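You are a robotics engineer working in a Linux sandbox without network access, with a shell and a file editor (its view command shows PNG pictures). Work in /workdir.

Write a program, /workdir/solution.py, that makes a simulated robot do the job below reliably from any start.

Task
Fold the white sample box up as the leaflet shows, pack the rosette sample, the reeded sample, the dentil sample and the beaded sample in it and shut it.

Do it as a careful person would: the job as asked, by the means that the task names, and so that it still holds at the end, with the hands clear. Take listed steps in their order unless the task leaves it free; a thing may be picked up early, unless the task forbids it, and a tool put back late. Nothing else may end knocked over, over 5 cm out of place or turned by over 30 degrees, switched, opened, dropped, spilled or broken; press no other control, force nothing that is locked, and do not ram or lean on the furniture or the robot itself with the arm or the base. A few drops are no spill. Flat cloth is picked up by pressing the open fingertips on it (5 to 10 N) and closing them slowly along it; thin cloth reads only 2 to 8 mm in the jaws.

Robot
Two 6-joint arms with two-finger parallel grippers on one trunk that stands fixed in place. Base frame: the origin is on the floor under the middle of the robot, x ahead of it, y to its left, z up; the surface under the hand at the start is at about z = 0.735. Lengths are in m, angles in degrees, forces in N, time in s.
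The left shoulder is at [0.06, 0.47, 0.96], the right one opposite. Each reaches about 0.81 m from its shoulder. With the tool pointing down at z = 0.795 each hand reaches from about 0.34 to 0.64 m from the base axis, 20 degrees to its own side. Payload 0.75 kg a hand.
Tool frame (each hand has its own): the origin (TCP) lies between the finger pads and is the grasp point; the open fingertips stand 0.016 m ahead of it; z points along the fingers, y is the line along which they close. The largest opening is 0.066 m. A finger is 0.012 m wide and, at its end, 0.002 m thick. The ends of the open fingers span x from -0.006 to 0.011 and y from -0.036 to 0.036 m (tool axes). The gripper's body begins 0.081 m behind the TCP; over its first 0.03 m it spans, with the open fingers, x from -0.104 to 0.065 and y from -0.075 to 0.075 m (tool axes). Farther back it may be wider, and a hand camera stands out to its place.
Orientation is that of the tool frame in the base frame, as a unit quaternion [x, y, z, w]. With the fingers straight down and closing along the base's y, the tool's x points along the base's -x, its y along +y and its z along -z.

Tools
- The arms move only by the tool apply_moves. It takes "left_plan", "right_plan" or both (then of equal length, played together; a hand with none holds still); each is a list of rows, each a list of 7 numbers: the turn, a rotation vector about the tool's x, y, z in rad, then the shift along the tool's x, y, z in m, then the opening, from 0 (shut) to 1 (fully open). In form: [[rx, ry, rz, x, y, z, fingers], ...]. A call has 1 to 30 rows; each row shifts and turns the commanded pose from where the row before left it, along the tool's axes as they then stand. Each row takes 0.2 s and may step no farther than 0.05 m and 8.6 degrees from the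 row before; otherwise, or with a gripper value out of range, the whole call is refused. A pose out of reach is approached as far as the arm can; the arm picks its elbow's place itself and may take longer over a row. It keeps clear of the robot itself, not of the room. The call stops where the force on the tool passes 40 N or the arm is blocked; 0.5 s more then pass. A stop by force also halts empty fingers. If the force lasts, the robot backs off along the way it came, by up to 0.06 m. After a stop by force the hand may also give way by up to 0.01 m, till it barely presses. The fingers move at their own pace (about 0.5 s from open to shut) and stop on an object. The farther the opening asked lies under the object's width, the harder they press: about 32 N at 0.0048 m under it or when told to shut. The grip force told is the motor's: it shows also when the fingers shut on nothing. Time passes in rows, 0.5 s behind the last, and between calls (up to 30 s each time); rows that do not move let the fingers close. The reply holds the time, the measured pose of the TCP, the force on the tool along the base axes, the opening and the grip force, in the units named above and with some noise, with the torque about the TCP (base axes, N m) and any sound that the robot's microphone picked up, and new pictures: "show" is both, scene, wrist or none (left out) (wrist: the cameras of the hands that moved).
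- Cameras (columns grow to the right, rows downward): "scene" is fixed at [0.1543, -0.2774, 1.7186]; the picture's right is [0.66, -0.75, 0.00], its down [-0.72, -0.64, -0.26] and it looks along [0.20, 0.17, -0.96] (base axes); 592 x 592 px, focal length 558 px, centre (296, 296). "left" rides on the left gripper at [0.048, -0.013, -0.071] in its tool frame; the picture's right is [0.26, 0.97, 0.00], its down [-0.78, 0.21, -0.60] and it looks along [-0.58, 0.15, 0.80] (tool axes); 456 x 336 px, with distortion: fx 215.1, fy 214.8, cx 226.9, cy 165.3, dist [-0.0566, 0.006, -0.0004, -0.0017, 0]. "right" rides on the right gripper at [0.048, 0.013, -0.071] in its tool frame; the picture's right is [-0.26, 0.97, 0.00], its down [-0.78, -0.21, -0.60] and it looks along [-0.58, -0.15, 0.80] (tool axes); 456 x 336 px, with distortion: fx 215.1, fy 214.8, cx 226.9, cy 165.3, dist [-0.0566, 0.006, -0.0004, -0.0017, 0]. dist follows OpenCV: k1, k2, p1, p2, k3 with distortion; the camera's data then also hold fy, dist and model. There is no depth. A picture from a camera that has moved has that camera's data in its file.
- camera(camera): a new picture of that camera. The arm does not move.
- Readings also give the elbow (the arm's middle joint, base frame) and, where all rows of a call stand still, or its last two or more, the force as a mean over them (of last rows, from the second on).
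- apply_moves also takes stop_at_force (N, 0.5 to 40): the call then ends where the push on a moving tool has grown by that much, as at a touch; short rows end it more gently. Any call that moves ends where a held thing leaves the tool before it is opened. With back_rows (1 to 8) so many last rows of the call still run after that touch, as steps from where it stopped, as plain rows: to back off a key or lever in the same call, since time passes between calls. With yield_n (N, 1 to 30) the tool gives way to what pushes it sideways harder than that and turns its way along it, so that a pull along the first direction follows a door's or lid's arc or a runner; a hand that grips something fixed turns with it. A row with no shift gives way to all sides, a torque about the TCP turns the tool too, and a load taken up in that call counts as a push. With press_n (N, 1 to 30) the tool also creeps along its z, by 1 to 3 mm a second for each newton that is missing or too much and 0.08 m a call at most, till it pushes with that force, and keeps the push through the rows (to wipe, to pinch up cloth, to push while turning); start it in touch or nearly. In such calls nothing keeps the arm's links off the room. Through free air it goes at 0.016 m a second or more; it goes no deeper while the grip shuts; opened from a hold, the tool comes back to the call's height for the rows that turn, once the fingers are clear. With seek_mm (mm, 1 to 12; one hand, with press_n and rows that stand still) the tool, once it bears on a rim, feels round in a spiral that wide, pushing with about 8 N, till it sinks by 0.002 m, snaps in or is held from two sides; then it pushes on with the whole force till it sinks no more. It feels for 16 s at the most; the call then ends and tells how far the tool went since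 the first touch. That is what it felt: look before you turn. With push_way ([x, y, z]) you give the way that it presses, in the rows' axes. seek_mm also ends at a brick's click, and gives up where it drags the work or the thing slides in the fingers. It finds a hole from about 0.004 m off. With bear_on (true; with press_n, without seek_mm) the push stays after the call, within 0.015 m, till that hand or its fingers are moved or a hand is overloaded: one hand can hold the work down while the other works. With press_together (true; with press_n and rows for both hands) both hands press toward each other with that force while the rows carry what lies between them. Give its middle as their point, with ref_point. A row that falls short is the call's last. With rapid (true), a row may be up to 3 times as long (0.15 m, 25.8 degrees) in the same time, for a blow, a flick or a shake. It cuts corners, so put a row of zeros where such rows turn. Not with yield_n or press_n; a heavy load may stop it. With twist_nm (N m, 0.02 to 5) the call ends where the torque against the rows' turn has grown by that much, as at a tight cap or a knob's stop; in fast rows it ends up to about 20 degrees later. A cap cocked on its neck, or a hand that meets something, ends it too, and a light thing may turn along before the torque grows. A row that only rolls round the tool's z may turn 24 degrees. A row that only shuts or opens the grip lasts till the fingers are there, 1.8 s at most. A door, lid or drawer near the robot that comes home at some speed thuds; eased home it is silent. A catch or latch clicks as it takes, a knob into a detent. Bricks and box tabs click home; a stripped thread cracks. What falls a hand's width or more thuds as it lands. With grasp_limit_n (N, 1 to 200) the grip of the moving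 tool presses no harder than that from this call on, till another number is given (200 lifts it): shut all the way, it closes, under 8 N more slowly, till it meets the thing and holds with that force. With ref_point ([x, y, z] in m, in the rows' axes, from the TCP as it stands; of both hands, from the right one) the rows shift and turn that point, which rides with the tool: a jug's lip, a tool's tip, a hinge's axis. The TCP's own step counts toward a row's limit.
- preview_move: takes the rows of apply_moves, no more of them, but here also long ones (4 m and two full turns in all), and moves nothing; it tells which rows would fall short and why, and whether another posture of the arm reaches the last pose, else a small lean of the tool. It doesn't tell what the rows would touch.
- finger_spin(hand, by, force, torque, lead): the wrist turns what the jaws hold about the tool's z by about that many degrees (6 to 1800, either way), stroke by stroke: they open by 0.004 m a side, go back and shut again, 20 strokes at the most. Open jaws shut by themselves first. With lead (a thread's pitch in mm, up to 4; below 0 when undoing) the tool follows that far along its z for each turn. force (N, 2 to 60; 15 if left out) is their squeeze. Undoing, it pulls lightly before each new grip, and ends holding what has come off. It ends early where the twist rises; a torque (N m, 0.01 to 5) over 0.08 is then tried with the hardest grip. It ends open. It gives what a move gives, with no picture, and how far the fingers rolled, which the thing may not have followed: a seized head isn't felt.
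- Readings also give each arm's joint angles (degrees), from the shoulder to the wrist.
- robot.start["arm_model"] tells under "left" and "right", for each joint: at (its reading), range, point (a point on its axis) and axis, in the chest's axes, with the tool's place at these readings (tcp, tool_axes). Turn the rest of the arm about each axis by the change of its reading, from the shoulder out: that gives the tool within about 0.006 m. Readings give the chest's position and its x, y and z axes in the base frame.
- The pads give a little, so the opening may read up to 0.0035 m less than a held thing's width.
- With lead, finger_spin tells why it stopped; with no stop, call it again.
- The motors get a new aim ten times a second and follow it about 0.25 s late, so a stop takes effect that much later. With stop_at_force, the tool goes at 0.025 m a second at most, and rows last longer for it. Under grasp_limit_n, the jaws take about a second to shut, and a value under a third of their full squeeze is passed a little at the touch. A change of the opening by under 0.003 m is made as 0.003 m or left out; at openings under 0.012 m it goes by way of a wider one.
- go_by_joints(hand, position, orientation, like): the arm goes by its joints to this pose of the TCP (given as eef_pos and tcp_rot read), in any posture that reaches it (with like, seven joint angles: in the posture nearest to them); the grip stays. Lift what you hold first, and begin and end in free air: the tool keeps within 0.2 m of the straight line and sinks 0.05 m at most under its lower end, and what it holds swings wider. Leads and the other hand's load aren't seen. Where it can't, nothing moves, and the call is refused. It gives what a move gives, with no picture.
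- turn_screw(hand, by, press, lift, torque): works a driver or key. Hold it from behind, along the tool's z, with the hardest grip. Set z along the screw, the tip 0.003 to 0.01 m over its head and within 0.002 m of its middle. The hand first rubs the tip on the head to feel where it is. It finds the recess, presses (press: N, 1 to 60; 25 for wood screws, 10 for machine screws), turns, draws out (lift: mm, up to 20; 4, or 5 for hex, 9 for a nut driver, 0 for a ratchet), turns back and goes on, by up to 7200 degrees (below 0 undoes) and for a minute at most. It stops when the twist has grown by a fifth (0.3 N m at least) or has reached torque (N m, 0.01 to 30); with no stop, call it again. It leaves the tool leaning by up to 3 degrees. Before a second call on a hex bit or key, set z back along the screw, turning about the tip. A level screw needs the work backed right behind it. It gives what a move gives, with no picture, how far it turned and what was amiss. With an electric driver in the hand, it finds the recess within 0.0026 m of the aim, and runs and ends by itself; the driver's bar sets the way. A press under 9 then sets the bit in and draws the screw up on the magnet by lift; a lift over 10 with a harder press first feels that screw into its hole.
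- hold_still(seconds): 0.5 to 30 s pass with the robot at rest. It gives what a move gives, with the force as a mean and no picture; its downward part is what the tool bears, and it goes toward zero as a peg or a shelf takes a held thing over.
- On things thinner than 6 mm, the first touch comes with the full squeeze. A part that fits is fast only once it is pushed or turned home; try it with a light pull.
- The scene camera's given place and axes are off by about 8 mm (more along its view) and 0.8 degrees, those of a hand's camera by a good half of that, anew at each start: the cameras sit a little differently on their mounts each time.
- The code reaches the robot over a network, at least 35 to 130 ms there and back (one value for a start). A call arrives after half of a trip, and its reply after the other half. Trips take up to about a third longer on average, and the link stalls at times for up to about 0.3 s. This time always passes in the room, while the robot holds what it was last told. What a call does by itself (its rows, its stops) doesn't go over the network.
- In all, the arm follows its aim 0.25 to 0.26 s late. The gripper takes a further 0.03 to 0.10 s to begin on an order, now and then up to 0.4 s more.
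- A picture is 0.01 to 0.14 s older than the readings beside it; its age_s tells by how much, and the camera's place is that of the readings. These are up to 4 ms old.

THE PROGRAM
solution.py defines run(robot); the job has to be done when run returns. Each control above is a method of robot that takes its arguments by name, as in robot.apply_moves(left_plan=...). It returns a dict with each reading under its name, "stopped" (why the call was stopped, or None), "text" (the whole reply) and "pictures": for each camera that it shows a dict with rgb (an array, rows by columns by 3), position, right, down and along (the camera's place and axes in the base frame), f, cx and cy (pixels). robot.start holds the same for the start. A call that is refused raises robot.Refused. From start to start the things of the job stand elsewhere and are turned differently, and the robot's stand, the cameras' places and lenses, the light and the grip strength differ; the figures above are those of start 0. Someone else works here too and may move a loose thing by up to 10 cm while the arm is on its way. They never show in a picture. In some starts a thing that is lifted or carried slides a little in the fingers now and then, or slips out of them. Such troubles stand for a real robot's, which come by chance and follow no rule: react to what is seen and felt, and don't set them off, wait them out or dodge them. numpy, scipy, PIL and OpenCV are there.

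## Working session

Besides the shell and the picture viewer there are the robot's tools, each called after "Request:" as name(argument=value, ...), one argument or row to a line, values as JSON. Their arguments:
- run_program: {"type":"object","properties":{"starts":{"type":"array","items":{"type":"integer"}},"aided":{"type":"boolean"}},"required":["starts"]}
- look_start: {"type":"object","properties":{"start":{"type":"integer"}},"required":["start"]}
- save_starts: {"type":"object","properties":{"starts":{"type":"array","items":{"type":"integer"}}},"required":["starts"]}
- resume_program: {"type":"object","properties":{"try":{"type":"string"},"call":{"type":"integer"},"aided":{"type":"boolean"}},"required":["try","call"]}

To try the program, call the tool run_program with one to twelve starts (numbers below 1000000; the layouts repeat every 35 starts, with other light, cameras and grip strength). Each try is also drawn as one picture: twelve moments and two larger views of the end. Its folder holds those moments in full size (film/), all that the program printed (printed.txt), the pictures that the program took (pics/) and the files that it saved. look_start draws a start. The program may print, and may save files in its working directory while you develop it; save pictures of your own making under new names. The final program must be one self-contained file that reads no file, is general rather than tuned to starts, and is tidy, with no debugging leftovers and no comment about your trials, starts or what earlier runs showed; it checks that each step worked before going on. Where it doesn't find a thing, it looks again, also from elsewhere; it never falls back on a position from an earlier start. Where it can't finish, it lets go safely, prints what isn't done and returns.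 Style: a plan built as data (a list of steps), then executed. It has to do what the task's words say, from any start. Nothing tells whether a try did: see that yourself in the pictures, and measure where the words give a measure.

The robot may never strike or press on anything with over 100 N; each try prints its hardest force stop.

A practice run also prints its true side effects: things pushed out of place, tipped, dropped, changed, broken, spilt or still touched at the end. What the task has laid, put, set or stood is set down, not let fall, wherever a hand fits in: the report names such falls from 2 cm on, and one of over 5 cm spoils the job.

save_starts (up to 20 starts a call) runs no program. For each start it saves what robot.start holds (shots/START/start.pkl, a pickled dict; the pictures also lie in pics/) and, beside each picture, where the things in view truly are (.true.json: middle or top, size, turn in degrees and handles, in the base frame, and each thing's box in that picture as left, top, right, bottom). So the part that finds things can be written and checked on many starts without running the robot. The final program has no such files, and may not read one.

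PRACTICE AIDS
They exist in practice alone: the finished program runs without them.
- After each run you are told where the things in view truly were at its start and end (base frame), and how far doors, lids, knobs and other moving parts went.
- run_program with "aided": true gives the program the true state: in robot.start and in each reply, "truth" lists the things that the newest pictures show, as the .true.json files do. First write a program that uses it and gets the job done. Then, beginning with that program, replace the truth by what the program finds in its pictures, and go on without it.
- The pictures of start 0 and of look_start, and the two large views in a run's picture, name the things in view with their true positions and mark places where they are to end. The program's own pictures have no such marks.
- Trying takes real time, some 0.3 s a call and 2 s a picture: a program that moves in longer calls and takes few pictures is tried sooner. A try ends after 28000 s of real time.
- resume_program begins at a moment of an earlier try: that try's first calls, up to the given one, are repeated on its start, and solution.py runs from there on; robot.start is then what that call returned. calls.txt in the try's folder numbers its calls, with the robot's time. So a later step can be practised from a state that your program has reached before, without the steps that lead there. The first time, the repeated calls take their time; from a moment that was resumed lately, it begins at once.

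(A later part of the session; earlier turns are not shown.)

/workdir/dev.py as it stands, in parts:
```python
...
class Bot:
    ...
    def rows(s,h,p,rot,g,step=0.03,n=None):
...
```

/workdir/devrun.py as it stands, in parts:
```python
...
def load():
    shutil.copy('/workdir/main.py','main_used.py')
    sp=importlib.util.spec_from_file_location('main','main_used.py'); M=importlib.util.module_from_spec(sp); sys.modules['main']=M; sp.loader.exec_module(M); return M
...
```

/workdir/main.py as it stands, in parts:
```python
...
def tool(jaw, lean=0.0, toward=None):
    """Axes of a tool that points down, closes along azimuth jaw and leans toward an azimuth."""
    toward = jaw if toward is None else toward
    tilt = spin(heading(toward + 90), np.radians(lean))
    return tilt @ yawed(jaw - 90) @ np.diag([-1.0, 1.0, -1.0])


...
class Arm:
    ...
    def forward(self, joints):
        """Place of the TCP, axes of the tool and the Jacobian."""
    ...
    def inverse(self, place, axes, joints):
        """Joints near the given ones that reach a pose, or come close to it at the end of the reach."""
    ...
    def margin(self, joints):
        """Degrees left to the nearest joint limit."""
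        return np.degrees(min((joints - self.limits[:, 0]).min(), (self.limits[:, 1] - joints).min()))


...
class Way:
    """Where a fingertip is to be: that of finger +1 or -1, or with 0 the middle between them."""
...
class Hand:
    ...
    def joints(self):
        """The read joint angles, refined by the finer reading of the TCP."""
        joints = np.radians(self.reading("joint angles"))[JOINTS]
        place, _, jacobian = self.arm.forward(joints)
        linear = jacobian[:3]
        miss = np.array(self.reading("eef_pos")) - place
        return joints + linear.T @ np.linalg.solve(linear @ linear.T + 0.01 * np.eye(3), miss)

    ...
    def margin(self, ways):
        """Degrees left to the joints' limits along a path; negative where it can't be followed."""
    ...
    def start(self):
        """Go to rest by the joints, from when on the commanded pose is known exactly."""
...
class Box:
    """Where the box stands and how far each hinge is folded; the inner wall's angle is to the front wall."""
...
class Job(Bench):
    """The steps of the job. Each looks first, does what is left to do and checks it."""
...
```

```bash
cd /workdir && cat > t13.py <<'E'
import sys,pickle,numpy as np,importlib.util
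np.set_printoptions(precision=1,suppress=True,linewidth=200)
run=sys.argv[1]; lo,hi=map(int,sys.argv[2].split('-'))
sp=importlib.util.spec_from_file_location('main',f'runs/{run}/main_used.py'); M=importlib.util.module_from_spec(sp); sys.modules['main']=M; sp.loader.exec_module(M)
st=pickle.load(open('shots/0/start.pkl','rb')); arms={s:M.Arm(st,s) for s in('left','right')}
f=open(f'runs/{run}/joints.pkl','rb'); rows=[]
while True:
    try: rows.append(pickle.load(f))
    except EOFError: break
for r,nx in zip(rows,rows[1:]):
    if lo<=r[0]<=hi:
        print(r[0],r[1][-1],*[f"| {h['side'][0]}{'*' if h['moved'] else ' '} at{arms[h['side']].forward(h['q'])[0]*1e3} sent-at{(g['sent'][0]-arms[h['side']].forward(h['q'])[0])*1e3} F{np.round(h['F'])}" for h,g in zip(r[2],nx[2])])
E
python3 t13.py 045_start9 416-430; python3 t13.py 045_start27 448-457; grep -n "held thing" runs/045_start9/log.txt
```

```text
416 travel | l  at[344.1  27.9 751.6] sent-at[ -8.9  12.3 -26.8] F[-3.  2. 28.] | r* at[ 415.2 -159.9  793.7] sent-at[3.5 4.8 3.1] F[-10.  -5.   8.]
417 roll_front | l  at[344.1  27.9 751.6] sent-at[ -8.9  12.3 -26.8] F[-3.  2. 29.] | r* at[ 413.1 -109.8  792. ] sent-at[3.1 5.  3.7] F[-10.  -6.   8.]
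418 roll_front | l  at[344.2  27.9 751.6] sent-at[ -9.   12.3 -26.8] F[-3.  3. 28.] | r* at[409.7 -81.  786.7] sent-at[2.5 5.4 4. ] F[-10.  -9.   8.]
419 roll_front | l  at[344.2  27.8 751.6] sent-at[ -9.   12.4 -26.8] F[-3.  1. 27.] | r* at[407.4 -77.  782.3] sent-at[0.9 3.2 1.6] F[-11. -12.   7.]
420 roll_front | l  at[344.2  27.8 751.9] sent-at[-0.3  0.3 -0.1] F[-4.  4.  5.] | r* at[405.4 -77.4 778.3] sent-at[-0.1  0.2 -0. ] F[-1. -1.  1.]
421 roll_front | l* at[344.2  27.7 751.7] sent-at[ -9.   12.6 -26.9] F[-1.  1. 19.] | r* at[406.1 -76.6 778.5] sent-at[ 2.4 -2.4  0.8] F[ 7. 10.  1.]
422 roll_front | l  at[344.2  27.7 751.7] sent-at[ -9.   12.6 -26.9] F[-1.  2. 20.] | r* at[407.2 -73.4 783.4] sent-at[-0.7  5.7 -1.3] F[-15. -19.   0.]
423 roll_front | l  at[345.4  28.5 751.4] sent-at[-10.2  11.7 -26.6] F[-4.  6. 21.] | r* at[409.  -73.2 772.1] sent-at[ -6.1   1.4 -13.2] F[-10. -15.  10.]
424 roll_front | l  at[345.4  28.6 751.5] sent-at[-10.2  11.7 -26.7] F[-3.  4. 21.] | r* at[409.4 -78.3 771.8] sent-at[ 2.   4.2 15.5] F[14. 16. -6.]
425 roll_front | l  at[345.4  28.6 751.5] sent-at[-10.2  11.7 -26.7] F[-2.  4. 20.] | r  at[409.5 -80.5 771.7] sent-at[ 1.9  6.5 15.7] F[12. 13. -7.]
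426 lock_front | l  at[345.3  28.4 751.6] sent-at[-10.1  11.8 -26.8] F[-1.  3. 19.] | r* at[409.1 -80.4 772.1] sent-at[ 2.3  6.3 15.2] F[-5. -5. -9.]
427 lift | l* at[347.9  17.8 783.8] sent-at[ 2.7 -5.4 17.1] F[-2.  0. -7.] | r  at[407.3 -79.  772.9] sent-at[ 4.1  4.9 14.4] F[-3. -4. -7.]
428 travel | l* at[282.3 -61.6 874.1] sent-at[-0.7 -2.5 -3. ] F[-5. 15.  2.] | r  at[408.6 -77.8 775.7] sent-at[ 2.8  3.7 11.6] F[ 1.  1. -4.]
429 travel | l* at[292.3 -73.  848.1] sent-at[ 1.8 -2.4 -3.6] F[-5. 14.  2.] | r  at[408.8 -77.7 776. ] sent-at[ 2.6  3.6 11.3] F[ 0.  0. -5.]
430 press | l* at[293.  -72.7 822.6] sent-at[-1.1  1.7 -7.9] F[ 1. -2.  5.] | r  at[409.  -77.3 776.5] sent-at[ 2.4  3.2 10.8] F[ 2.  1. -4.]
448 roll_front | l  at[340.4  24.3 742.4] sent-at[ -7.9  15.6 -29.1] F[-2.  2. 28.] | r* at[412.8 -83.3 779.7] sent-at[ 5.2 -5.9  1.2] F[-4. -0.  8.]
449 roll_front | l  at[340.4  24.3 742.4] sent-at[ -7.9  15.6 -29.1] F[-4.  3. 28.] | r* at[413.2 -80.8 777.9] sent-at[2.9 3.  5.5] F[-14. -14.   5.]
450 roll_front | l  at[340.2  24.3 742.7] sent-at[-0.1  0.1 -0.2] F[-4.  4.  3.] | r* at[415.1 -81.5 764.7] sent-at[-0.1 -0.1 -0.2] F[0. 0. 0.]
451 roll_front | l* at[340.3  24.2 742.5] sent-at[ -7.8  15.7 -29.2] F[ 3. -4. 18.] | r* at[415.4 -81.4 764.6] sent-at[-2.   0.4 -3.6] F[0. 0. 2.]
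452 roll_front | l  at[340.1  24.1 742.6] sent-at[ -7.6  15.8 -29.3] F[ 3. -4. 19.] | r* at[414.7 -89.7 764.4] sent-at[ 6.3  5.5 24.2] F[ 11.  12. -16.]
453 roll_front | l  at[340.1  24.1 742.8] sent-at[ -7.6  15.8 -29.5] F[ 2. -3. 19.] | r  at[414.8 -89.7 765.1] sent-at[ 6.2  5.5 23.5] F[ 10.  11. -15.]
454 lock_front | l  at[340.   24.1 742.8] sent-at[ -7.5  15.8 -29.5] F[ 1. -5. 17.] | r* at[414.7 -89.6 765.4] sent-at[ 6.3  5.4 23.1] F[ 11.  13. -14.]
455 lift | l* at[345.1  18.5 770.1] sent-at[ 4.6 -7.9 18.9] F[-1.  1. -8.] | r  at[416.6 -87.8 773.5] sent-at[ 4.4  3.6 15.1] F[ 7.  8. -8.]
456 travel | l* at[279.5 -74.1 868. ] sent-at[-2.9 -1.1 -2.3] F[-4. 14.  3.] | r  at[417.5 -87.7 775.7] sent-at[ 3.5  3.5 12.9] F[ 5.  6. -6.]
457 travel | l* at[288.1 -88.  843.1] sent-at[ 0.7 -0.2 -3.2] F[-5. 15.  4.] | r  at[417.6 -87.7 776. ] sent-at[ 3.4  3.5 12.6] F[ 5.  6. -6.]
407:420 roll_front:1351 R e[ 0.6 -0.1  2.7] F[-1 -1  1] op21.5/1 | ls=89 fw=90 rs=89 wt=21 lfe=90 iw=132 rfe=90 STOP stopped in row 10 (right hand): the held thing left the tool; the commanded pose is now the measured one
```

```bash
cd /workdir && cat > t14.py <<'E'
import sys,pickle,numpy as np,importlib.util
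from scipy.optimize import least_squares
np.set_printoptions(precision=1,suppress=True,linewidth=200)
def load(run):
    sp=importlib.util.spec_from_file_location('main',f'runs/{run}/main_used.py'); M=importlib.util.module_from_spec(sp); sys.modules['main']=M; sp.loader.exec_module(M)
    st=pickle.load(open(f'shots/{run.split("start")[1]}/start.pkl','rb')); arms={s:M.Arm(st,s) for s in('left','right')}
    f=open(f'runs/{run}/joints.pkl','rb'); rows=[]
    while True:
        try: rows.append(pickle.load(f))
        except EOFError: break
    D=[]
    for r,nx in zip(rows,rows[1:]):
        for h,g in zip(r[2],nx[2]):
            a=arms[h['side']]
            try: qc=a.inverse(g['sent'][0],g['sent'][1],h['q'])
            except Exception: continue
            at,ax,J=a.forward(h['q']); Ji=np.linalg.pinv(J.T,1e-3)[:3]
            load=J.T@np.append(-M.UP*9,np.cross(ax@M.PALM,-M.UP*9)); load[1]+=4*np.sin(h['q'][1]+.2)
            D.append((r[0],h['side'],h['moved'],np.hstack([Ji*(h['q']-qc),Ji*load]),np.array(h['F']),r[1][-1],np.linalg.svd(J)[1][-1]))
    return D
for run,stop,hi in(('045_start9',420,445),('045_start27',450,480)):
    D=load(run); tr=[d for d in D if 20<d[0]<stop and d[6]>.05]
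    A=np.vstack([d[3] for d in tr]); b=np.concatenate([d[4] for d in tr])
    x=least_squares(lambda x:A@x-b,np.zeros(12),loss='soft_l1').x; print(x.round(2).tolist(),np.std(A@x-b))
    for n in range(stop-2,hi):
        print(n,*[f"{d[5]} {d[1][0]}{'*' if d[2] else ' '} F{d[4]} res{d[4]-d[3]@x}" for d in D if d[0]==n])
E
python3 t14.py
```

```text
[35.95, 140.56, 100.23, -89.47, -41.37, 42.38, -258.0, -0.33, -0.26, 1.72, 2.45, 2.89] 3.5916309077345843
418 roll_front l  F[-3.3  2.8 27.7] res[-4.5 -0.5  0.8] roll_front r* F[-9.7 -9.3  7.8] res[-3.2 -2.6  1.4]
419 roll_front l  F[-2.6  0.9 27.3] res[-3.9 -2.3  0.4] roll_front r* F[-10.9 -11.8   6.6] res[-3.2 -2.8 -1.4]
420 roll_front l  F[-3.8  4.4  4.7] res[-2.1  3.  -1.5] roll_front r* F[-0.8 -0.6  0.8] res[ 1.7  2.2 -4.8]
421 roll_front l* F[-1.   1.1 19.4] res[-1.8 -2.3 -7.6] roll_front r* F[7.2 9.9 1.4] res[ 9.8 12.  -4.3]
422 roll_front l  F[-1.1  1.7 19.6] res[-1.9 -1.7 -7.4] roll_front r* F[-14.9 -18.7   0. ] res[-2.7 -4.3 -7.3]
423 roll_front l  F[-3.6  5.7 21.3] res[-4.1  2.  -4.9] roll_front r* F[-10.1 -14.6  10.4] res[-0.7 -3.5 -0.3]
424 roll_front l  F[-2.7  4.2 21.1] res[-3.3  0.6 -5.5] roll_front r* F[14.4 15.6 -6.1] res[ 3.8  4.4 -3.1]
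425 roll_front l  F[-1.6  4.5 20.2] res[-2.2  0.9 -6.4] roll_front r  F[12.3 12.8 -6.8] res[ 7.9  8.8 -5.7]
426 lock_front l  F[-1.1  2.8 19. ] res[-1.4 -1.  -7.3] lock_front r* F[-4.6 -5.2 -9.1] res[-9.3 -9.4 -7.7]
427 lift l* F[-1.6  0.5 -6.9] res[-4.4  3.2 -3.5] lift r  F[-2.6 -3.6 -6.6] res[-6.7 -7.8 -5.3]
428 travel l* F[-4.7 15.3  2.3] res[ 0.7  2.7 -5.4] travel r  F[ 0.7  0.8 -4.5] res[-4.4 -4.5 -3.9]
429 travel l* F[-5.3 14.2  2.4] res[ 0.5 -0.6 -6.3] travel r  F[ 0.5  0.3 -5.4] res[-4.6 -5.  -4.9]
430 press l* F[ 1.2 -2.4  5.3] res[ 2.9 -8.6 -5. ] press r  F[ 1.7  1.1 -4.1] res[-3.9 -4.8 -3.7]
431 settle l* F[ 0.2 -3.2  5.3] res[ 0.9 -6.6 -5.1] settle r  F[ 0.9  1.3 -4.3] res[-4.6 -4.4 -4.1]
432 settle l* F[  4.8 -15.7  -5.1] res[-0.2 -2.9 -4.6] settle r  F[ 2.   2.1 -4.2] res[-3.4 -3.5 -4.1]
433 settle l* F[  5.5 -17.9  -6.3] res[ 0.1 -4.9 -5.5] settle r  F[ 1.5  2.3 -4.2] res[-3.7 -3.1 -4.1]
434 settle l* F[-0.6  0.1 -7.9] res[-2.9  7.4 -5.8] settle r  F[ 1.8  2.1 -4.5] res[-3.4 -3.3 -4.5]
435 press l* F[ 2.3 -7.8 24.1] res[  3.5 -16.3  -3.2] press r  F[10.2 10.3 -5.9] res[ 5.4  5.1 -6.4]
436 lock_front l  F[ 2.6 -9.  23.2] res[  3.3 -18.2  -5.5] lock_front r  F[ 5.3  5.5 -6.7] res[ 1.7  1.6 -7.5]
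437 let_go l  F[-0.2  0.1 22. ] res[ 0.5 -9.3 -6.6] let_go r* F[ 2.8  2.6 -5.2] res[-0.3 -1.6 -6.2]
438 let_go l  F[ 0.   0.4 21.3] res[ 0.7 -8.8 -7.2] let_go r* F[-1.9 -2.  -8.4] res[-4.7 -5.5 -7.3]
439 travel l  F[-0.9 -0.3 21.6] res[ 0.1 -9.6 -6.7] travel r* F[12.4  9.   0.1] res[12.   6.8 -2.8]
440 lock_front l* F[-2.3  3.9 28.4] res[-0.1 -8.2 -5.9] lock_front r  F[11.   7.6  1.1] res[11.4  5.9 -1.8]
441 lock_front l  F[-1.4  2.2 30. ] res[ 0.5 -9.2 -3.9] lock_front r  F[ 8.2  5.9 -1.3] res[10.1  5.3 -4. ]
442 lift l* F[-0.4  1.  -7.6] res[-2.   5.2 -6.3] lift r  F[ 8.   5.7 -1.5] res[ 9.9  5.4 -4.2]
443 travel l* F[10.4 -8.2 -3.1] res[ 6.4 -5.7 -6.6] travel r  F[ 7.   5.1 -0.8] res[ 9.9  5.4 -3.6]
444 travel l  F[ 9.6 -7.  -2.3] res[ 6.8 -5.3 -5.6] travel r* F[-11.1 -15.8  -5.3] res[-0.1 -1.  -7.3]
[29.92, 143.55, 80.77, -62.59, -65.35, 22.34, 360.22, -0.4, -0.21, -0.62, 0.81, 2.02] 4.240939171901535
448 roll_front l  F[-2.1  1.9 28. ] res[ 0.3 -2.4 -0.7] roll_front r* F[-3.6 -0.5  7.7] res[1.  2.7 1.2]
449 roll_front l  F[-3.7  3.2 28. ] res[-1.3 -1.1 -0.7] roll_front r* F[-13.6 -13.7   5.4] res[-3.7 -3.2 -1.3]
450 roll_front l  F[-4.2  4.3  2.7] res[ 0.3 -0.1 -3.1] roll_front r* F[0.3 0.4 0.3] res[ 5.6  6.  -6.2]
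451 roll_front l* F[ 3.2 -3.6 18.5] res[  4.9  -8.8 -11.6] roll_front r* F[0.2 0.  1.8] res[ 9.2  9.8 -7.2]
452 roll_front l  F[ 2.6 -3.5 19.3] res[  3.4  -8.6 -12.1] roll_front r* F[ 11.4  11.9 -16. ] res[  1.7   1.6 -10.1]
453 roll_front l  F[ 1.8 -3.2 19. ] res[  2.3  -8.5 -13.3] roll_front r  F[ 10.3  10.8 -15. ] res[ 1.6  1.6 -9.7]
454 lock_front l  F[ 0.6 -4.7 17. ] res[  1.2 -10.  -15.3] lock_front r* F[ 10.9  13.2 -13.9] res[ 2.6  4.4 -8.9]
455 lift l* F[-1.1  1.3 -7.5] res[-3.7 -0.6 -8.6] lift r  F[ 7.4  8.2 -7.9] res[ 4.4  4.9 -7. ]
456 travel l* F[-4.1 13.7  2.7] res[-2.1  7.8 -2.2] travel r  F[ 4.9  5.5 -5.9] res[ 3.   3.4 -5.8]
457 travel l* F[-4.7 14.9  3.5] res[-1.9  6.4 -2.5] travel r  F[ 5.4  6.3 -5.8] res[ 3.7  4.4 -5.8]
458 press l* F[ 0.5 -3.7  3.5] res[ 1.6 -8.8 -6.2] press r  F[ 4.5  6.  -5.8] res[ 2.9  4.2 -6. ]
459 settle l* F[-0.1 -4.3  4.3] res[ 1.2 -7.7 -4.1] settle r  F[ 6.   5.9 -6.2] res[ 4.5  4.2 -6.5]
460 settle l* F[  5.  -16.3  -7.6] res[ 1.4 -6.1 -5.2] settle r  F[ 5.4  6.2 -5.7] res[ 4.2  4.9 -6.2]
461 press l* F[-0.6 -2.3 26.7] res[  5.  -21.1  -2.4] press r  F[ 5.   6.2 -7.8] res[ 3.6  4.8 -8.3]
462 lock_front l  F[-0.1 -3.  27. ] res[  5.  -21.2  -2.4] lock_front r  F[ 4.1  3.9 -7.8] res[ 3.6  3.4 -8.7]
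463 let_go l  F[-0.3 -0.8 27.1] res[  4.3 -17.9  -2. ] let_go r* F[11.6 11.5 -4.1] res[10.9 10.9 -5.5]
464 let_go l  F[-1.2 -1.9 26.3] res[  3.4 -19.   -2.8] let_go r* F[-2.  -1.8 -8.1] res[-6.3 -6.6 -6.9]
465 travel l  F[-1.1 -1.1 26.8] res[  3.5 -18.2  -2.3] travel r* F[12.4  7.8  0.3] res[ 4.1  4.1 -1.5]
466 lift l* F[ 2.5 -4.3 -7. ] res[-0.1  3.  -3.2] lift r  F[10.9  7.8  0.2] res[ 3.4  4.6 -1.8]
467 travel l* F[11.1 -8.2 -0.1] res[ 9.4 -6.2 -3.6] travel r  F[9.8 5.2 0.3] res[ 3.8  2.9 -1.5]
468 travel l  F[ 8.7 -7.  -2.3] res[ 7.9 -5.7 -5.7] travel r* F[-13.  -16.   -5.8] res[-0.   0.4 -8.7]
469 picture l  F[ 8.7 -6.7 -2.9] res[ 8.1 -5.5 -6.2] picture r  F[-12.5 -14.9  -5.3] res[-0.4  0.4 -8.4]
470
471 travel l  F[ 7.7 -4.9 -2.7] res[ 7.6 -4.1 -6. ] travel r* F[16.7  8.  -1.4] res[19.1  9.4 -2.4]
472 picture l  F[ 6.2 -6.2 -1.6] res[ 6.4 -5.7 -5. ] picture r  F[15.6  7.3 -2. ] res[18.9  9.2 -2.8]
473
474 travel l  F[ 3.9 -3.2 -1.6] res[ 5.3 -3.7 -4.7] travel r* F[14.4  6.   0.8] res[14.4  7.5 -1.6]
475 travel l* F[-11.3  16.   -3.9] res[ 6.4 -6.7 -5.3] travel r  F[11.5  5.5  0.5] res[12.2  7.4 -1.8]
476 picture l  F[-8.8 14.  -4.7] res[ 8.3 -7.9 -6.3] picture r  F[10.8  5.2 -1. ] res[11.9  7.3 -3.4]
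477
478 travel l* F[10.8 -7.5 -1.2] res[ 8.6 -5.2 -4. ] travel r  F[ 8.8  4.3 -1.2] res[10.4  6.6 -3.7]
479 travel l  F[ 8.1 -5.6 -2.2] res[ 7.5 -4.5 -4.9] travel r* F[1.8 4.1 5. ] res[ 7.3 14.9 -3.6]
```

```bash
cd /workdir && grep -n "SLOTS" -A3 vis.py | head -12; cat > t15.py <<'E'
import pickle,numpy as np,main as M
st=pickle.load(open('shots/0/start.pkl','rb'))
job=M.Job(type('R',(),{'start':st})); box=M.Box(*M.FOR_FRONT)
for u in(-.06,-.04,-.075):
  print('u',u)
  for lean in(15,22,30,38):
    print(lean,[ (jaw,round(job.left.margin([M.Way(box.at(u,-.067,z),M.tool(jaw,lean)) for z in(.11,.053)])),round(job.left.margin([M.Way(box.at(u,-.067,z),M.tool(jaw+180,lean,jaw)) for z in(.11,.053)]))) for jaw in(120,130,140,150,160,170,180)])
E
python3 t15.py; grep -n "HAND_CORNERS" -B1 -A3 src/e_job.py | head; cat mock2.py | head -70
```

```text
27:SLOTS=[np.array([(.032,-.0628),(.068,-.0628),(.068,-.0672),(.032,-.0672)])*[s,1] for s in (1,-1)]
28:SLOTS[1]=SLOTS[1][::-1]
29:def model(out=OUT,slots=SLOTS,step=0.001):
30-    a=[dense(p,step) for p in [out]+slots]
31-    return np.vstack([x[0] for x in a]),np.vstack([x[1] for x in a])
32-def edges(rgb):
u -0.06
15 [(120, 22, 21), (130, 21, 21), (140, 21, 20), (150, 19, 18), (160, 18, 17), (170, 16, 14), (180, 9, 11)]
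22 [(120, 26, 26), (130, 25, 25), (140, 24, 24), (150, 23, 22), (160, 21, 19), (170, 12, 17), (180, 3, 13)]
30 [(120, 29, 29), (130, 28, 28), (140, 27, 26), (150, 20, 24), (160, 10, 21), (170, 2, 18), (180, -5, 14)]
38 [(120, 31, 31), (130, 26, 30), (140, 12, 28), (150, 3, 25), (160, -3, 22), (170, -9, 18), (180, -2, 13)]
u -0.04
15 [(120, 20, 20), (130, 20, 19), (140, 19, 18), (150, 18, 17), (160, 16, 15), (170, 14, 12), (180, 11, 9)]
22 [(120, 24, 24), (130, 24, 23), (140, 23, 22), (150, 21, 20), (160, 19, 18), (170, 14, 15), (180, 5, 11)]
30 [(120, 28, 28), (130, 27, 27), (140, 26, 25), (150, 23, 23), (160, 13, 20), (170, 5, 17), (180, -3, 12)]
38 [(120, 30, 29), (130, 29, 29), (140, 16, 27), (150, 6, 25), (160, -1, 21), (170, -6, 17), (180, -4, 12)]
u -0.075
15 [(120, 23, 23), (130, 22, 22), (140, 22, 21), (150, 21, 20), (160, 19, 18), (170, 17, 16), (180, 7, 13)]
22 [(120, 27, 27), (130, 26, 26), (140, 25, 24), (150, 24, 23), (160, 19, 20), (170, 10, 18), (180, 1, 14)]
30 [(120, 30, 30), (130, 29, 29), (140, 28, 27), (150, 18, 25), (160, 8, 22), (170, 0, 19), (180, -7, 14)]
38 [(120, 31, 31), (130, 22, 30), (140, 9, 28), (150, 1, 26), (160, -5, 23), (170, -10, 19), (180, 0, 14)]
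12-CAMERA, GAZE = np.array([0.048, 0.0, -0.071]), np.array([-0.37, 0.0, 0.929])     # in the tool's axes
13:HAND_CORNERS = np.array([(x, y * side, z) for side in (1, -1) for x, y, z in (
14-    (0, 0.036, 0.016), (0, 0.075, -0.081), (-0.104, 0.025, -0.085), (-0.104, 0.025, -0.135), (0.065, 0.03, -0.06))])
15-Hold = namedtuple("Hold", "u v force lean bracket", defaults=(22, 0))
16-
--
24-    """Whether the whole hand stays above the robot's own platform and short of the leaflet."""
25:    x, _, z = (way.tcp + HAND_CORNERS @ way.axes.T).T
26-    return z.min() > TABLE + 0.115 and x.min() > 0.17 and x.max() < 0.61
27-
import sys,pickle,json,traceback,numpy as np
from scipy.spatial import cKDTree
import main as M
from dv import truth0
from mock import BODY,FING,NF
from kin import Arm,qof,R
def cloud(arm,q,op):
    p,Rm=arm.fk(q); F=FING+[0,op/2,0]; return p+np.vstack([F,F*[1,-1,1],BODY])@Rm.T
class Mock:
    class Refused(Exception): pass
    def __init__(s,k):
        s.start=pickle.load(open(f'/workdir/shots/{k}/start.pkl','rb')); s.o=dict(s.start); s.arm={h:Arm(s.start,h) for h in('left','right')}
        s.q={h:qof(s.start,h) for h in s.arm}; s.cloud={h:cloud(s.arm[h],s.q[h],.066) for h in s.arm}; s.n=0; s.t=0; s.pics=0; s.seen=set()
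        s.o['stopped']=None; s.o['text']=''
    def apply_moves(s,**kw):
        s.o=dict(s.o); s.n+=1; worst={}; plans={h:kw[h+'_plan'] for h in s.arm if kw.get(h+'_plan')}; P={h:s.arm[h].fk(s.q[h]) for h in plans}
        N=len(list(plans.values())[0]); assert N<=30; s.t+=.2*N+.5
        for i in range(N):
            for h,rows in plans.items():
                r=rows[i]; assert np.linalg.norm(r[3:6])<=.05 and np.linalg.norm(r[:3])<=np.radians(8.6) and 0<=r[6]<=1
                p,Rm=P[h]; P[h]=p,Rm=p+Rm@r[3:6],Rm@R.from_rotvec(r[:3]).as_matrix(); s.q[h],e=s.arm[h].ik(p,Rm,s.q[h])
                s.cloud[h]=C=cloud(s.arm[h],s.q[h],r[6]*.066); other=s.cloud['left' if h=='right' else 'right']
                d={'slab':np.maximum(C[:,0]-.18,C[:,2]-.833).min(),'table':C[NF:,2].min()-.735,'hands':cKDTree(other).query(C)[0].min()-.008,'leaflet':.61+.012-C[:,0].max(),
                   'limit':np.degrees(min((s.q[h]-s.arm[h].lim[:,0]).min(),(s.arm[h].lim[:,1]-s.q[h]).min()))/1e3+.006}
                if s.job.box['left side']>50: d['body-box']=cKDTree(s.job.box.rim(p)[0]).query(C[NF:])[0].min()
                for k,v in d.items(): worst[k]=min(v,worst.get(k,1))
                s.o[h+'_eef_pos']=list(p); s.o[h+'_opening']=r[6]*.066; s.o[h+'_joint angles']=list(np.insert(np.degrees(s.q[h]),2,0)); s.o[h+'_finger_force']=10
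        bad={k:round(v*1e3)-6*(k=='limit') for k,v in worst.items() if v<.012}
        if bad:
            fr=[f for f in traceback.extract_stack() if f.filename.endswith('main.py') and f.name not in('play','move','attempt','run')]
            key=(tuple(f.lineno for f in fr),tuple(bad))
            if key not in s.seen: s.seen.add(key); print(' ',s.name,list(plans),bad,[f'{f.name}:{f.lineno}' for f in fr][-3:])
        return s.o
    def go_by_joints(s,hand,like,position,**k):
        s.q[hand]=np.radians(np.delete(like,2)); s.o=dict(s.o); s.o[hand+'_joint angles']=like; s.o[hand+'_eef_pos']=position; s.cloud[hand]=cloud(s.arm[hand],s.q[hand],.066); return s.o
    def hold_still(s,seconds): s.n+=1; s.t+=seconds; return s.o
class J(M.Job):
    def picture(s,hand,way=None):
        if way: hand.travel(way,s.headroom)
        s.rig.robot.pics+=1
    def scene(s): return None
    def find_blank(s): t=T['white sample box']; s.box=M.Box(*t['centre'][:2],t['yaw'])
    def calibrate(s,n):
        for h in(s.left,s.right):
            s.park()
            for w in s.postures(h,n): s.picture(h,w)
        s.park()
    def read_box(s,views): return M.Fit(s.box,None,None,200,1)
    def lock_front(s):
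        w=s.rig.wait; s.rig.wait=lambda t:(setattr(s.rig,'clicks',s.rig.clicks+2),w(t)); super().lock_front(); s.rig.wait=w
    def check_grip(s,*a): pass
def ft(view,middle,span): return (job.tray if job.tray is not None else np.r_[T['sample tray']['centre'][:2],T['sample tray']['yaw']]),1
def fs(view,name,middle,span):
    t=T[name+' sample']; return np.r_[np.array(t['centre'][:2])-T['sample tray']['centre'][:2]+job.tray[:2],t['yaw']],1
M.find_tray,M.find_sample=ft,fs; M.SLACK=M.DROOP=np.zeros(6); M.SLACK_GAIN=0; M.STIFFNESS=1e9
for k in map(int,sys.argv[1].split(',')):
    T=truth0(k); r=Mock(k); job=r.job=J(r); job.rig.clicks=2
    if 'sample tray' not in T or len([n for n in T if n.endswith('sample')])<4: T={**truth0(12),**T}
    for step in M.PLAN[:int(sys.argv[2]) if sys.argv[2:] else None]:
        r.name=step.name
        try: getattr(job,step.action.__name__)(*step.arguments)
        except M.Trouble as e: print('  TROUBLE',step.name,e,[f'{f.name}:{f.lineno}' for f in traceback.extract_tb(e.__traceback__)][1:5])
    print(k,'calls',r.n,'pics',r.pics,'t',round(r.t))
```

```bash
cd /workdir && F='s/ (bw|ls|rs|fw|wt|iw)=[^ ]*//g'; awk '/^== 24/{p=1} /^== 25/{p=0} p' runs/045_start27/log.txt | sed -E "$F" | grep -v "view_of\|picture:" | cut -c1-230; awk '/^== 26/{p=1} p' runs/045_start27/log.txt | sed -E "$F" | grep -v "view_of\|picture:" | cut -c1-200; grep TRAY runs/045_start*/log.txt | cut -c1-150; ls runs/045_start27/pics | tail -12
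```

```text
== 24 pack the beaded sample call 698 t1417 real2473
  SEE 701 n248 a0.98 0.354,-0.064,-1.3  err[2.8 0.1 0.5]
  beaded 704 [ 403.8 -552.3   46.9] s0.55 (array([6.8, 2.7]), -1)
705 look_for_sample>picture>travel:346 R e[ 1.5  2.  -3.2] F[3 0 5] op66.0/0 | 
  beaded 707 [ 403.3 -554.5   47.6] s0.80 (array([6.3, 0.5]), 0)
708 pack>grip>travel:346 R e[ 0.2  5.6 -4.3] F[ 4 -1  5] op57.0/0 | 
709 pack>grip:1115 R e[-0.4  7.5 -3. ] F[-3  0 11] op56.7/0 | bea=0.397,-0.555,0.748,-132,t2 tray=0.399,-0.494,0.743,-135,t2
710 pack>grip>settle:328 R e[ 0.7  7.7 -2.9] F[ 7 -2 -1] op56.7/0 | bea=0.398,-0.555,0.748,-132,t2 tray=0.401,-0.493,0.743,-135,t2
711 pack>grip>settle:328 R e[-0.1  1.2 -2.8] F[10 -2 -8] op57.0/0 | bea=0.398,-0.557,0.748,-132 tray=0.400,-0.496,0.741,-135
712 pack>grip>settle:328 R e[-0.5  0.4 -0.7] F[11 -2 -9] op57.0/0 | 
713 pack>grip:1117 R e[-1.6  0.2 -0.4] F[11 -2 -1] op35.1/18 | bea=0.396,-0.554,0.748,-134
714 pack:1479 R e[  68.3 -244.5    1.2] F[-3  0  0] op0.0/12 | bea=0.383,-0.503,0.748,-122 STOP stopped in row 5 (right hand): the held thing left the tool; the commanded pose is now the measured one
715 recover>park>travel:346 R e[ 1.1 -1.8 -1.6] F[1 0 6] op66.0/0 | 
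TROUBLE
== 24 pack the beaded sample call 715 t1450 real2515
  SEE 718 n248 a0.98 0.354,-0.064,-1.3  err[2.6 0.1 0.5]
  beaded 721 [ 389.9 -501.7   57.6] s0.77 (array([6.9, 1.3]), 0)
722 look_for_sample>picture>travel:346 R e[-1.1 -1.   0.4] F[3 0 4] op66.0/0 | 
  beaded 724 [ 389.1 -502.8   57.7] s0.80 (array([6.1, 0.2]), 0)
725 pack>grip>travel:346 R e[ 2.3  1.7 -1.9] F[4 1 6] op55.8/0 | 
726 pack>grip:1115 R e[ 0.5  1.1 -1.4] F[4 0 6] op55.8/0 | 
727 pack>grip>settle:328 R e[-2.5  0.9 -1.7] F[  7   0 -10] op55.8/0 | 
728 pack>grip>settle:328 R e[-0.3 -0.8 -0.2] F[ 9 -2 -8] op55.8/0 | 
729 pack>grip:1117 R e[ 0.  -0.6  0.2] F[10  0 -3] op35.1/19 | 
730 pack:1479 R e[ 4.1 -3.8 -3.6] F[ -8 -10   3] op35.1/19 | bea=0.306,-0.206,0.771,-92,t1
731 pack:1481 R e[ 3.8 -5.2 -3.2] F[ -8 -14   2] op35.1/19 | bea=0.310,-0.092,0.806,-92,t1
732 pack>settle:328 R e[1.3 0.8 0.7] F[-2 -4 -8] op35.1/19 | bea=0.307,-0.086,0.810,-92,t1
733 pack>settle:328 R e[-1.6  4.1  1.2] F[ 9 12 -5] op35.1/18 | bea=0.304,-0.083,0.810,-91
734 pack>settle:328 R e[-0.8  2.3  0.8] F[ 8 15 -5] op35.1/19 | bea=0.305,-0.085,0.810,-91
735 pack>settle:328 R e[ 0.6 -1.   0.4] F[10 16 -5] op35.1/18 | bea=0.306,-0.088,0.809,-92
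736 pack:1484 R e[ 2.6 -2.3 -2.8] F[0 1 4] op35.1/19 | bea=0.308,-0.089,0.750,-92,t1
737 pack>settle:328 R e[ 2.4 -1.5 -3.5] F[ 3  4 -7] op35.1/19 | bea=0.308,-0.088,0.750,-92
738 pack>settle:328 R e[-0.5 -0.4 -2.7] F[ 8 11 -8] op35.1/18 | bea=0.305,-0.087,0.750,-92
739 pack>settle:328 R e[-1.3 -1.   0.5] F[ 5  7 -9] op35.1/19 | bea=0.305,-0.088,0.754,-92,t1
740 pack>settle:328 R e[-1.4 -0.5  1.4] F[ 6 12 -7] op35.1/19 | bea=0.304,-0.087,0.755,-92
741 pack:1486 R e[-1.6 -0.6  0.1] F[0 0 6] op35.1/19 | bea=0.304,-0.087,0.747,-92
742 pack>let_go:1130 R e[-1.2 -2.5 -3.5] F[-6 -6  5] op44.4/1 | @=0.352,-0.064,-2
743 pack>let_go:1131 R e[-0.3 -2.3 -2.8] F[-1 -2 -9] op44.1/0 | bea=0.304,-0.088,0.747,-92
== 26 make room for the tray call 783 t1580 real2718
784 push_box_away>park>travel:346 L e[ 0.3 -1.5 -2.9] F[12 -6  0] op65.7/0 | 
  SEE 787 n393 a1.00 0.355,-0.077,-2.3  err[1.2 0.1 0.5]
788 push_box_away>approach>travel:346 R e[0.2 0.8 4.8] F[-10  -7   6] op66.0/0 | 
789 push_box_away>approach:352 R e[0.9 2.  1.4] F[-9 -7  7] op66.0/0 | 
790 push_box_away>approach>settle:328 R e[ 0.2  1.3 -0.2] F[0 0 4] op66.0/0 | 
791 push_box_away>approach>settle:328 R e[-0.3  1.  -0.3] F[ 9  6 -8] op66.0/0 | 
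792 push_box_away:1588 R e[ 2.8  0.3 -0.8] F[-12 -16   5] op66.0/0 | @=0.368,0.149,-3 ros=0.386,0.121,0.747,-107 ree=0.368,0.185,0.747,-93 den=0.418,0.179,0.747,-92 bea=0.320,0.127,0.747,-94
  SEE 795 n225 a0.95 0.366,0.146,-2.8  err[-1.5 -2.2  0. ]
796 push_box_away>check_shut:1571 | 
  SEE 802 n562 a0.98 0.367,0.148,-2.6 back wall=86 lid=87 err[-1.4 -0.4  0.2 -0.3  0.2]
== 27 put the tray back call 802 t1624 real2776
  TRAY 805 [ 496.8 -327.6  -70.2] s0.10 [ 96.8 168.4]
  TRAY 808 [ 552.5 -318.8  -67.7] s0.17 [152.5 177.2]
  TRAY 811 [ 272.4 -632.4  -79. ] s0.00 [-127.6 -136.4]
812 recover>park>travel:346 R e[ 50.9 370.9 -34.5] F[5 4 4] op66.0/0 |  right hand out of reach, approached as far as the arm can: row 2 (row 2: joint 2 at its end (1 is at the shoulder); short by 0.0
813 recover>park>start:389 | 
TROUBLE
== 27 put the tray back call 813 t1640 real2796
  TRAY 814 [ 509.6 -297.6   64. ] s0.22 [109.6 198.4]
  TRAY 817 [ 380.8 -464.4  -45.9] s0.20 [-19.2  31.6]
  TRAY 820 [ 413.  -495.2  -43.2] s0.50 [13.   0.8]
  TRAY 823 [ 382.4 -464.4  -46.2] s0.20 [-17.6  31.6]
824 recover>park>travel:346 R e[-0.5 -1.3 -4.4] F[11  6  0] op66.0/0 | 
TROUBLE
== 27 put the tray back call 824 t1654 real2817
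  TRAY 825 [ 516.  -300.8  -24. ] s0.22 [116.  195.2]
  TRAY 828 [ 381.6 -466.4  -45.2] s0.21 [-18.4  29.6]
  TRAY 831 [ 414.5 -495.1  -44.7] s0.50 [14.5  0.9]
  TRAY 834 [ 384.2 -466.8  -44.7] s0.21 [-15.8  29.2]
835 recover>park>travel:346 R e[ 0.5 -0.9 -0.6] F[14  7  0] op66.0/0 | 
TROUBLE
FAILED
runs/045_start1/log.txt:  TRAY 44 [ 420.8 -255.6  -57. ] s0.96 [-15.2 -42.6]
runs/045_start1/log.txt:  TRAY 47 [ 443.4 -208.5  -56.5] s0.90 [7.4 4.5]
runs/045_start1/log.txt:  TRAY 50 [ 442.9 -208.5  -56.5] s0.98 [6.9 4.5]
runs/045_start1/log.txt:  TRAY 58 [ 403.6 -496.4  -56.6] s0.92 [12.6  2.6]
runs/045_start1/log.txt:  TRAY 827 [ 400.  -495.6  -55. ] s0.94 [13.   5.4]
runs/045_start1/log.txt:  TRAY 837 [ 443.  -216.9  -58. ] s1.00 [6.  5.1]
runs/045_start14/log.txt:  TRAY 44 [ 615.2 -273.6  -46. ] s0.35 [  98.2 -108.6]
runs/045_start14/log.txt:  TRAY 47 [ 514.4 -172.8   65. ] s0.58 [-2.6 -7.8]
runs/045_start14/log.txt:  TRAY 50 [ 512.8 -168.6   63.2] s0.94 [-4.2 -3.6]
runs/045_start14/log.txt:  TRAY 53 [ 512.  -168.6   63.8] s0.92 [-5.  -3.6]
runs/045_start14/log.txt:  TRAY 61 [ 403.6 -495.2   63.8] s0.83 [-4.4 -5.2]
runs/045_start14/log.txt:  TRAY 856 [ 400.  -491.6   63. ] s0.85 [-8.  -1.6]
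runs/045_start14/log.txt:  TRAY 864 [ 518.8 -179.2   62.8] s0.90 [-5.2 -4.2]
runs/045_start20/log.txt:  TRAY 44 [ 440.  -151.2   11.5] s0.96 [11.   0.8]
runs/045_start20/log.txt:  TRAY 47 [ 431.3 -150.7   11.7] s0.96 [2.3 1.3]
runs/045_start20/log.txt:  TRAY 50 [ 432.3 -149.5   12.6] s0.96 [3.3 2.5]
runs/045_start20/log.txt:  TRAY 58 [ 396.4 -494.    11.5] s0.77 [3.4 4. ]
runs/045_start20/log.txt:  TRAY 872 [ 397.2 -497.2   14.5] s0.77 [4.2 1.8]
runs/045_start20/log.txt:  TRAY 884 [ 428.3 -164.2   12.8] s0.98 [2.3 1.8]
runs/045_start27/log.txt:  TRAY 44 [384.8 -87.2  44.1] s0.88 [-17.2  -3.2]
runs/045_start27/log.txt:  TRAY 47 [403.  -83.6  44.5] s0.92 [1.  0.4]
runs/045_start27/log.txt:  TRAY 50 [402.7 -83.8  46.6] s0.94 [0.7 0.2]
runs/045_start27/log.txt:  TRAY 59 [ 410.8 -496.4  -40. ] s0.50 [12.8 -3.4]
runs/045_start27/log.txt:  TRAY 62 [ 410.4 -494.4  -43. ] s0.54 [12.4 -1.4]
runs/045_start27/log.txt:  TRAY 805 [ 496.8 -327.6  -70.2] s0.10 [ 96.8 168.4]
runs/045_start27/log.txt:  TRAY 808 [ 552.5 -318.8  -67.7] s0.17 [152.5 177.2]
runs/045_start27/log.txt:  TRAY 811 [ 272.4 -632.4  -79. ] s0.00 [-127.6 -136.4]
runs/045_start27/log.txt:  TRAY 814 [ 509.6 -297.6   64. ] s0.22 [109.6 198.4]
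runs/045_start27/log.txt:  TRAY 817 [ 380.8 -464.4  -45.9] s0.20 [-19.2  31.6]
runs/045_start27/log.txt:  TRAY 820 [ 413.  -495.2  -43.2] s0.50 [13.   0.8]
runs/045_start27/log.txt:  TRAY 823 [ 382.4 -464.4  -46.2] s0.20 [-17.6  31.6]
runs/045_start27/log.txt:  TRAY 825 [ 516.  -300.8  -24. ] s0.22 [116.  195.2]
runs/045_start27/log.txt:  TRAY 828 [ 381.6 -466.4  -45.2] s0.21 [-18.4  29.6]
runs/045_start27/log.txt:  TRAY 831 [ 414.5 -495.1  -44.7] s0.50 [14.5  0.9]
runs/045_start27/log.txt:  TRAY 834 [ 384.2 -466.8  -44.7] s0.21 [-15.8  29.2]
runs/045_start5/log.txt:  TRAY 47 [ 344.  -153.6  -40. ] s0.56 [26.  11.4]
runs/045_start5/log.txt:  TRAY 50 [ 323.6 -159.6  -38.5] s0.92 [5.6 5.4]
runs/045_start5/log.txt:  TRAY 53 [ 318.8 -162.   -38.5] s0.94 [0.8 3. ]
runs/045_start5/log.txt:  TRAY 61 [ 400.  -497.4  -39.7] s0.92 [6.  2.6]
runs/045_start5/log.txt:  TRAY 831 [ 401.5 -495.9  -40.4] s0.92 [8.5 4.1]
runs/045_start5/log.txt:  TRAY 839 [ 324.8 -162.   -39.6] s0.92 [0.8 4. ]
runs/045_start9/log.txt:  TRAY 46 [ 353.6 -111.6  -47. ] s0.56 [6.6 0.4]
runs/045_start9/log.txt:  TRAY 49 [ 349.1 -113.7  -49.2] s0.96 [ 2.1 -1.7]
runs/045_start9/log.txt:  TRAY 52 [ 347.3 -113.1  -48.9] s0.96 [ 0.3 -1.1]
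runs/045_start9/log.txt:  TRAY 61 [ 400.  -492.8  -48.5] s0.83 [2.  1.2]
883_right.json
883_right.png
886_right.json
886_right.png
888_scene.json
888_scene.png
891_right.json
891_right.png
894_right.json
894_right.png
897_right.json
897_right.png
```

```bash
cd /workdir && cat t2.py; cat tile.py | head -20; P=runs/045_start27/pics; python3 tile.py /tmp/t.png 1 3 $P/883_right.png $P/886_right.png $P/891_right.png $P/894_right.png $P/897_right.png $P/888_scene.png; ls runs/045_start27/views | tail -12
```

```text
from dv import *
ims=[]
for f in sorted(glob.glob('runs/03[67]*/views/*_tray.pkl')):
    v,T,fresh,more=loadview(f); p,s=M.find_tray(v,*more[0]); t=T['sample tray']; g=p[:2]-t['centre'][:2]; out=f'{f[5:30]} tray {s:.2f} {(g*1e3).round()} {M.wrap(2*(p[2]-t["yaw"]))/2:.0f}'
    for n in M.SAMPLES:
        q,s=M.find_sample(v,n,p,.2); t=T[n+' sample']; out+=f' | {n[:3]} {s:.2f} {((q[:2]-g-t["centre"][:2])*1e3).round()} {M.wrap(2*(q[2]-t["yaw"]))/2*(n!="rosette"):.0f}'
    print(out)
import sys,cv2,numpy as np
# tile.py out scale cols files...
out,sc,cols=sys.argv[1],float(sys.argv[2]),int(sys.argv[3])
ims=[]
for f in sys.argv[4:]:
    im=cv2.imread(f); im=cv2.resize(im,None,fx=sc,fy=sc,interpolation=cv2.INTER_CUBIC if sc>1 else cv2.INTER_AREA)
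    cv2.putText(im,f.split('/')[-1][:-4],(4,14),0,0.5,(0,0,255),1); ims.append(im)
H=max(i.shape[0] for i in ims);W=max(i.shape[1] for i in ims)
rows=-(-len(ims)//cols); m=np.zeros((rows*H,cols*W,3),np.uint8)
for k,i in enumerate(ims): m[k//cols*H:k//cols*H+i.shape[0],k%cols*W:k%cols*W+i.shape[1]]=i
cv2.imwrite(out,m)
0802_box.pkl
0805_tray.pkl
0808_tray.pkl
0811_tray.pkl
0814_tray.pkl
0817_tray.pkl
0820_tray.pkl
0823_tray.pkl
0825_tray.pkl
0828_tray.pkl
0831_tray.pkl
0834_tray.pkl
```

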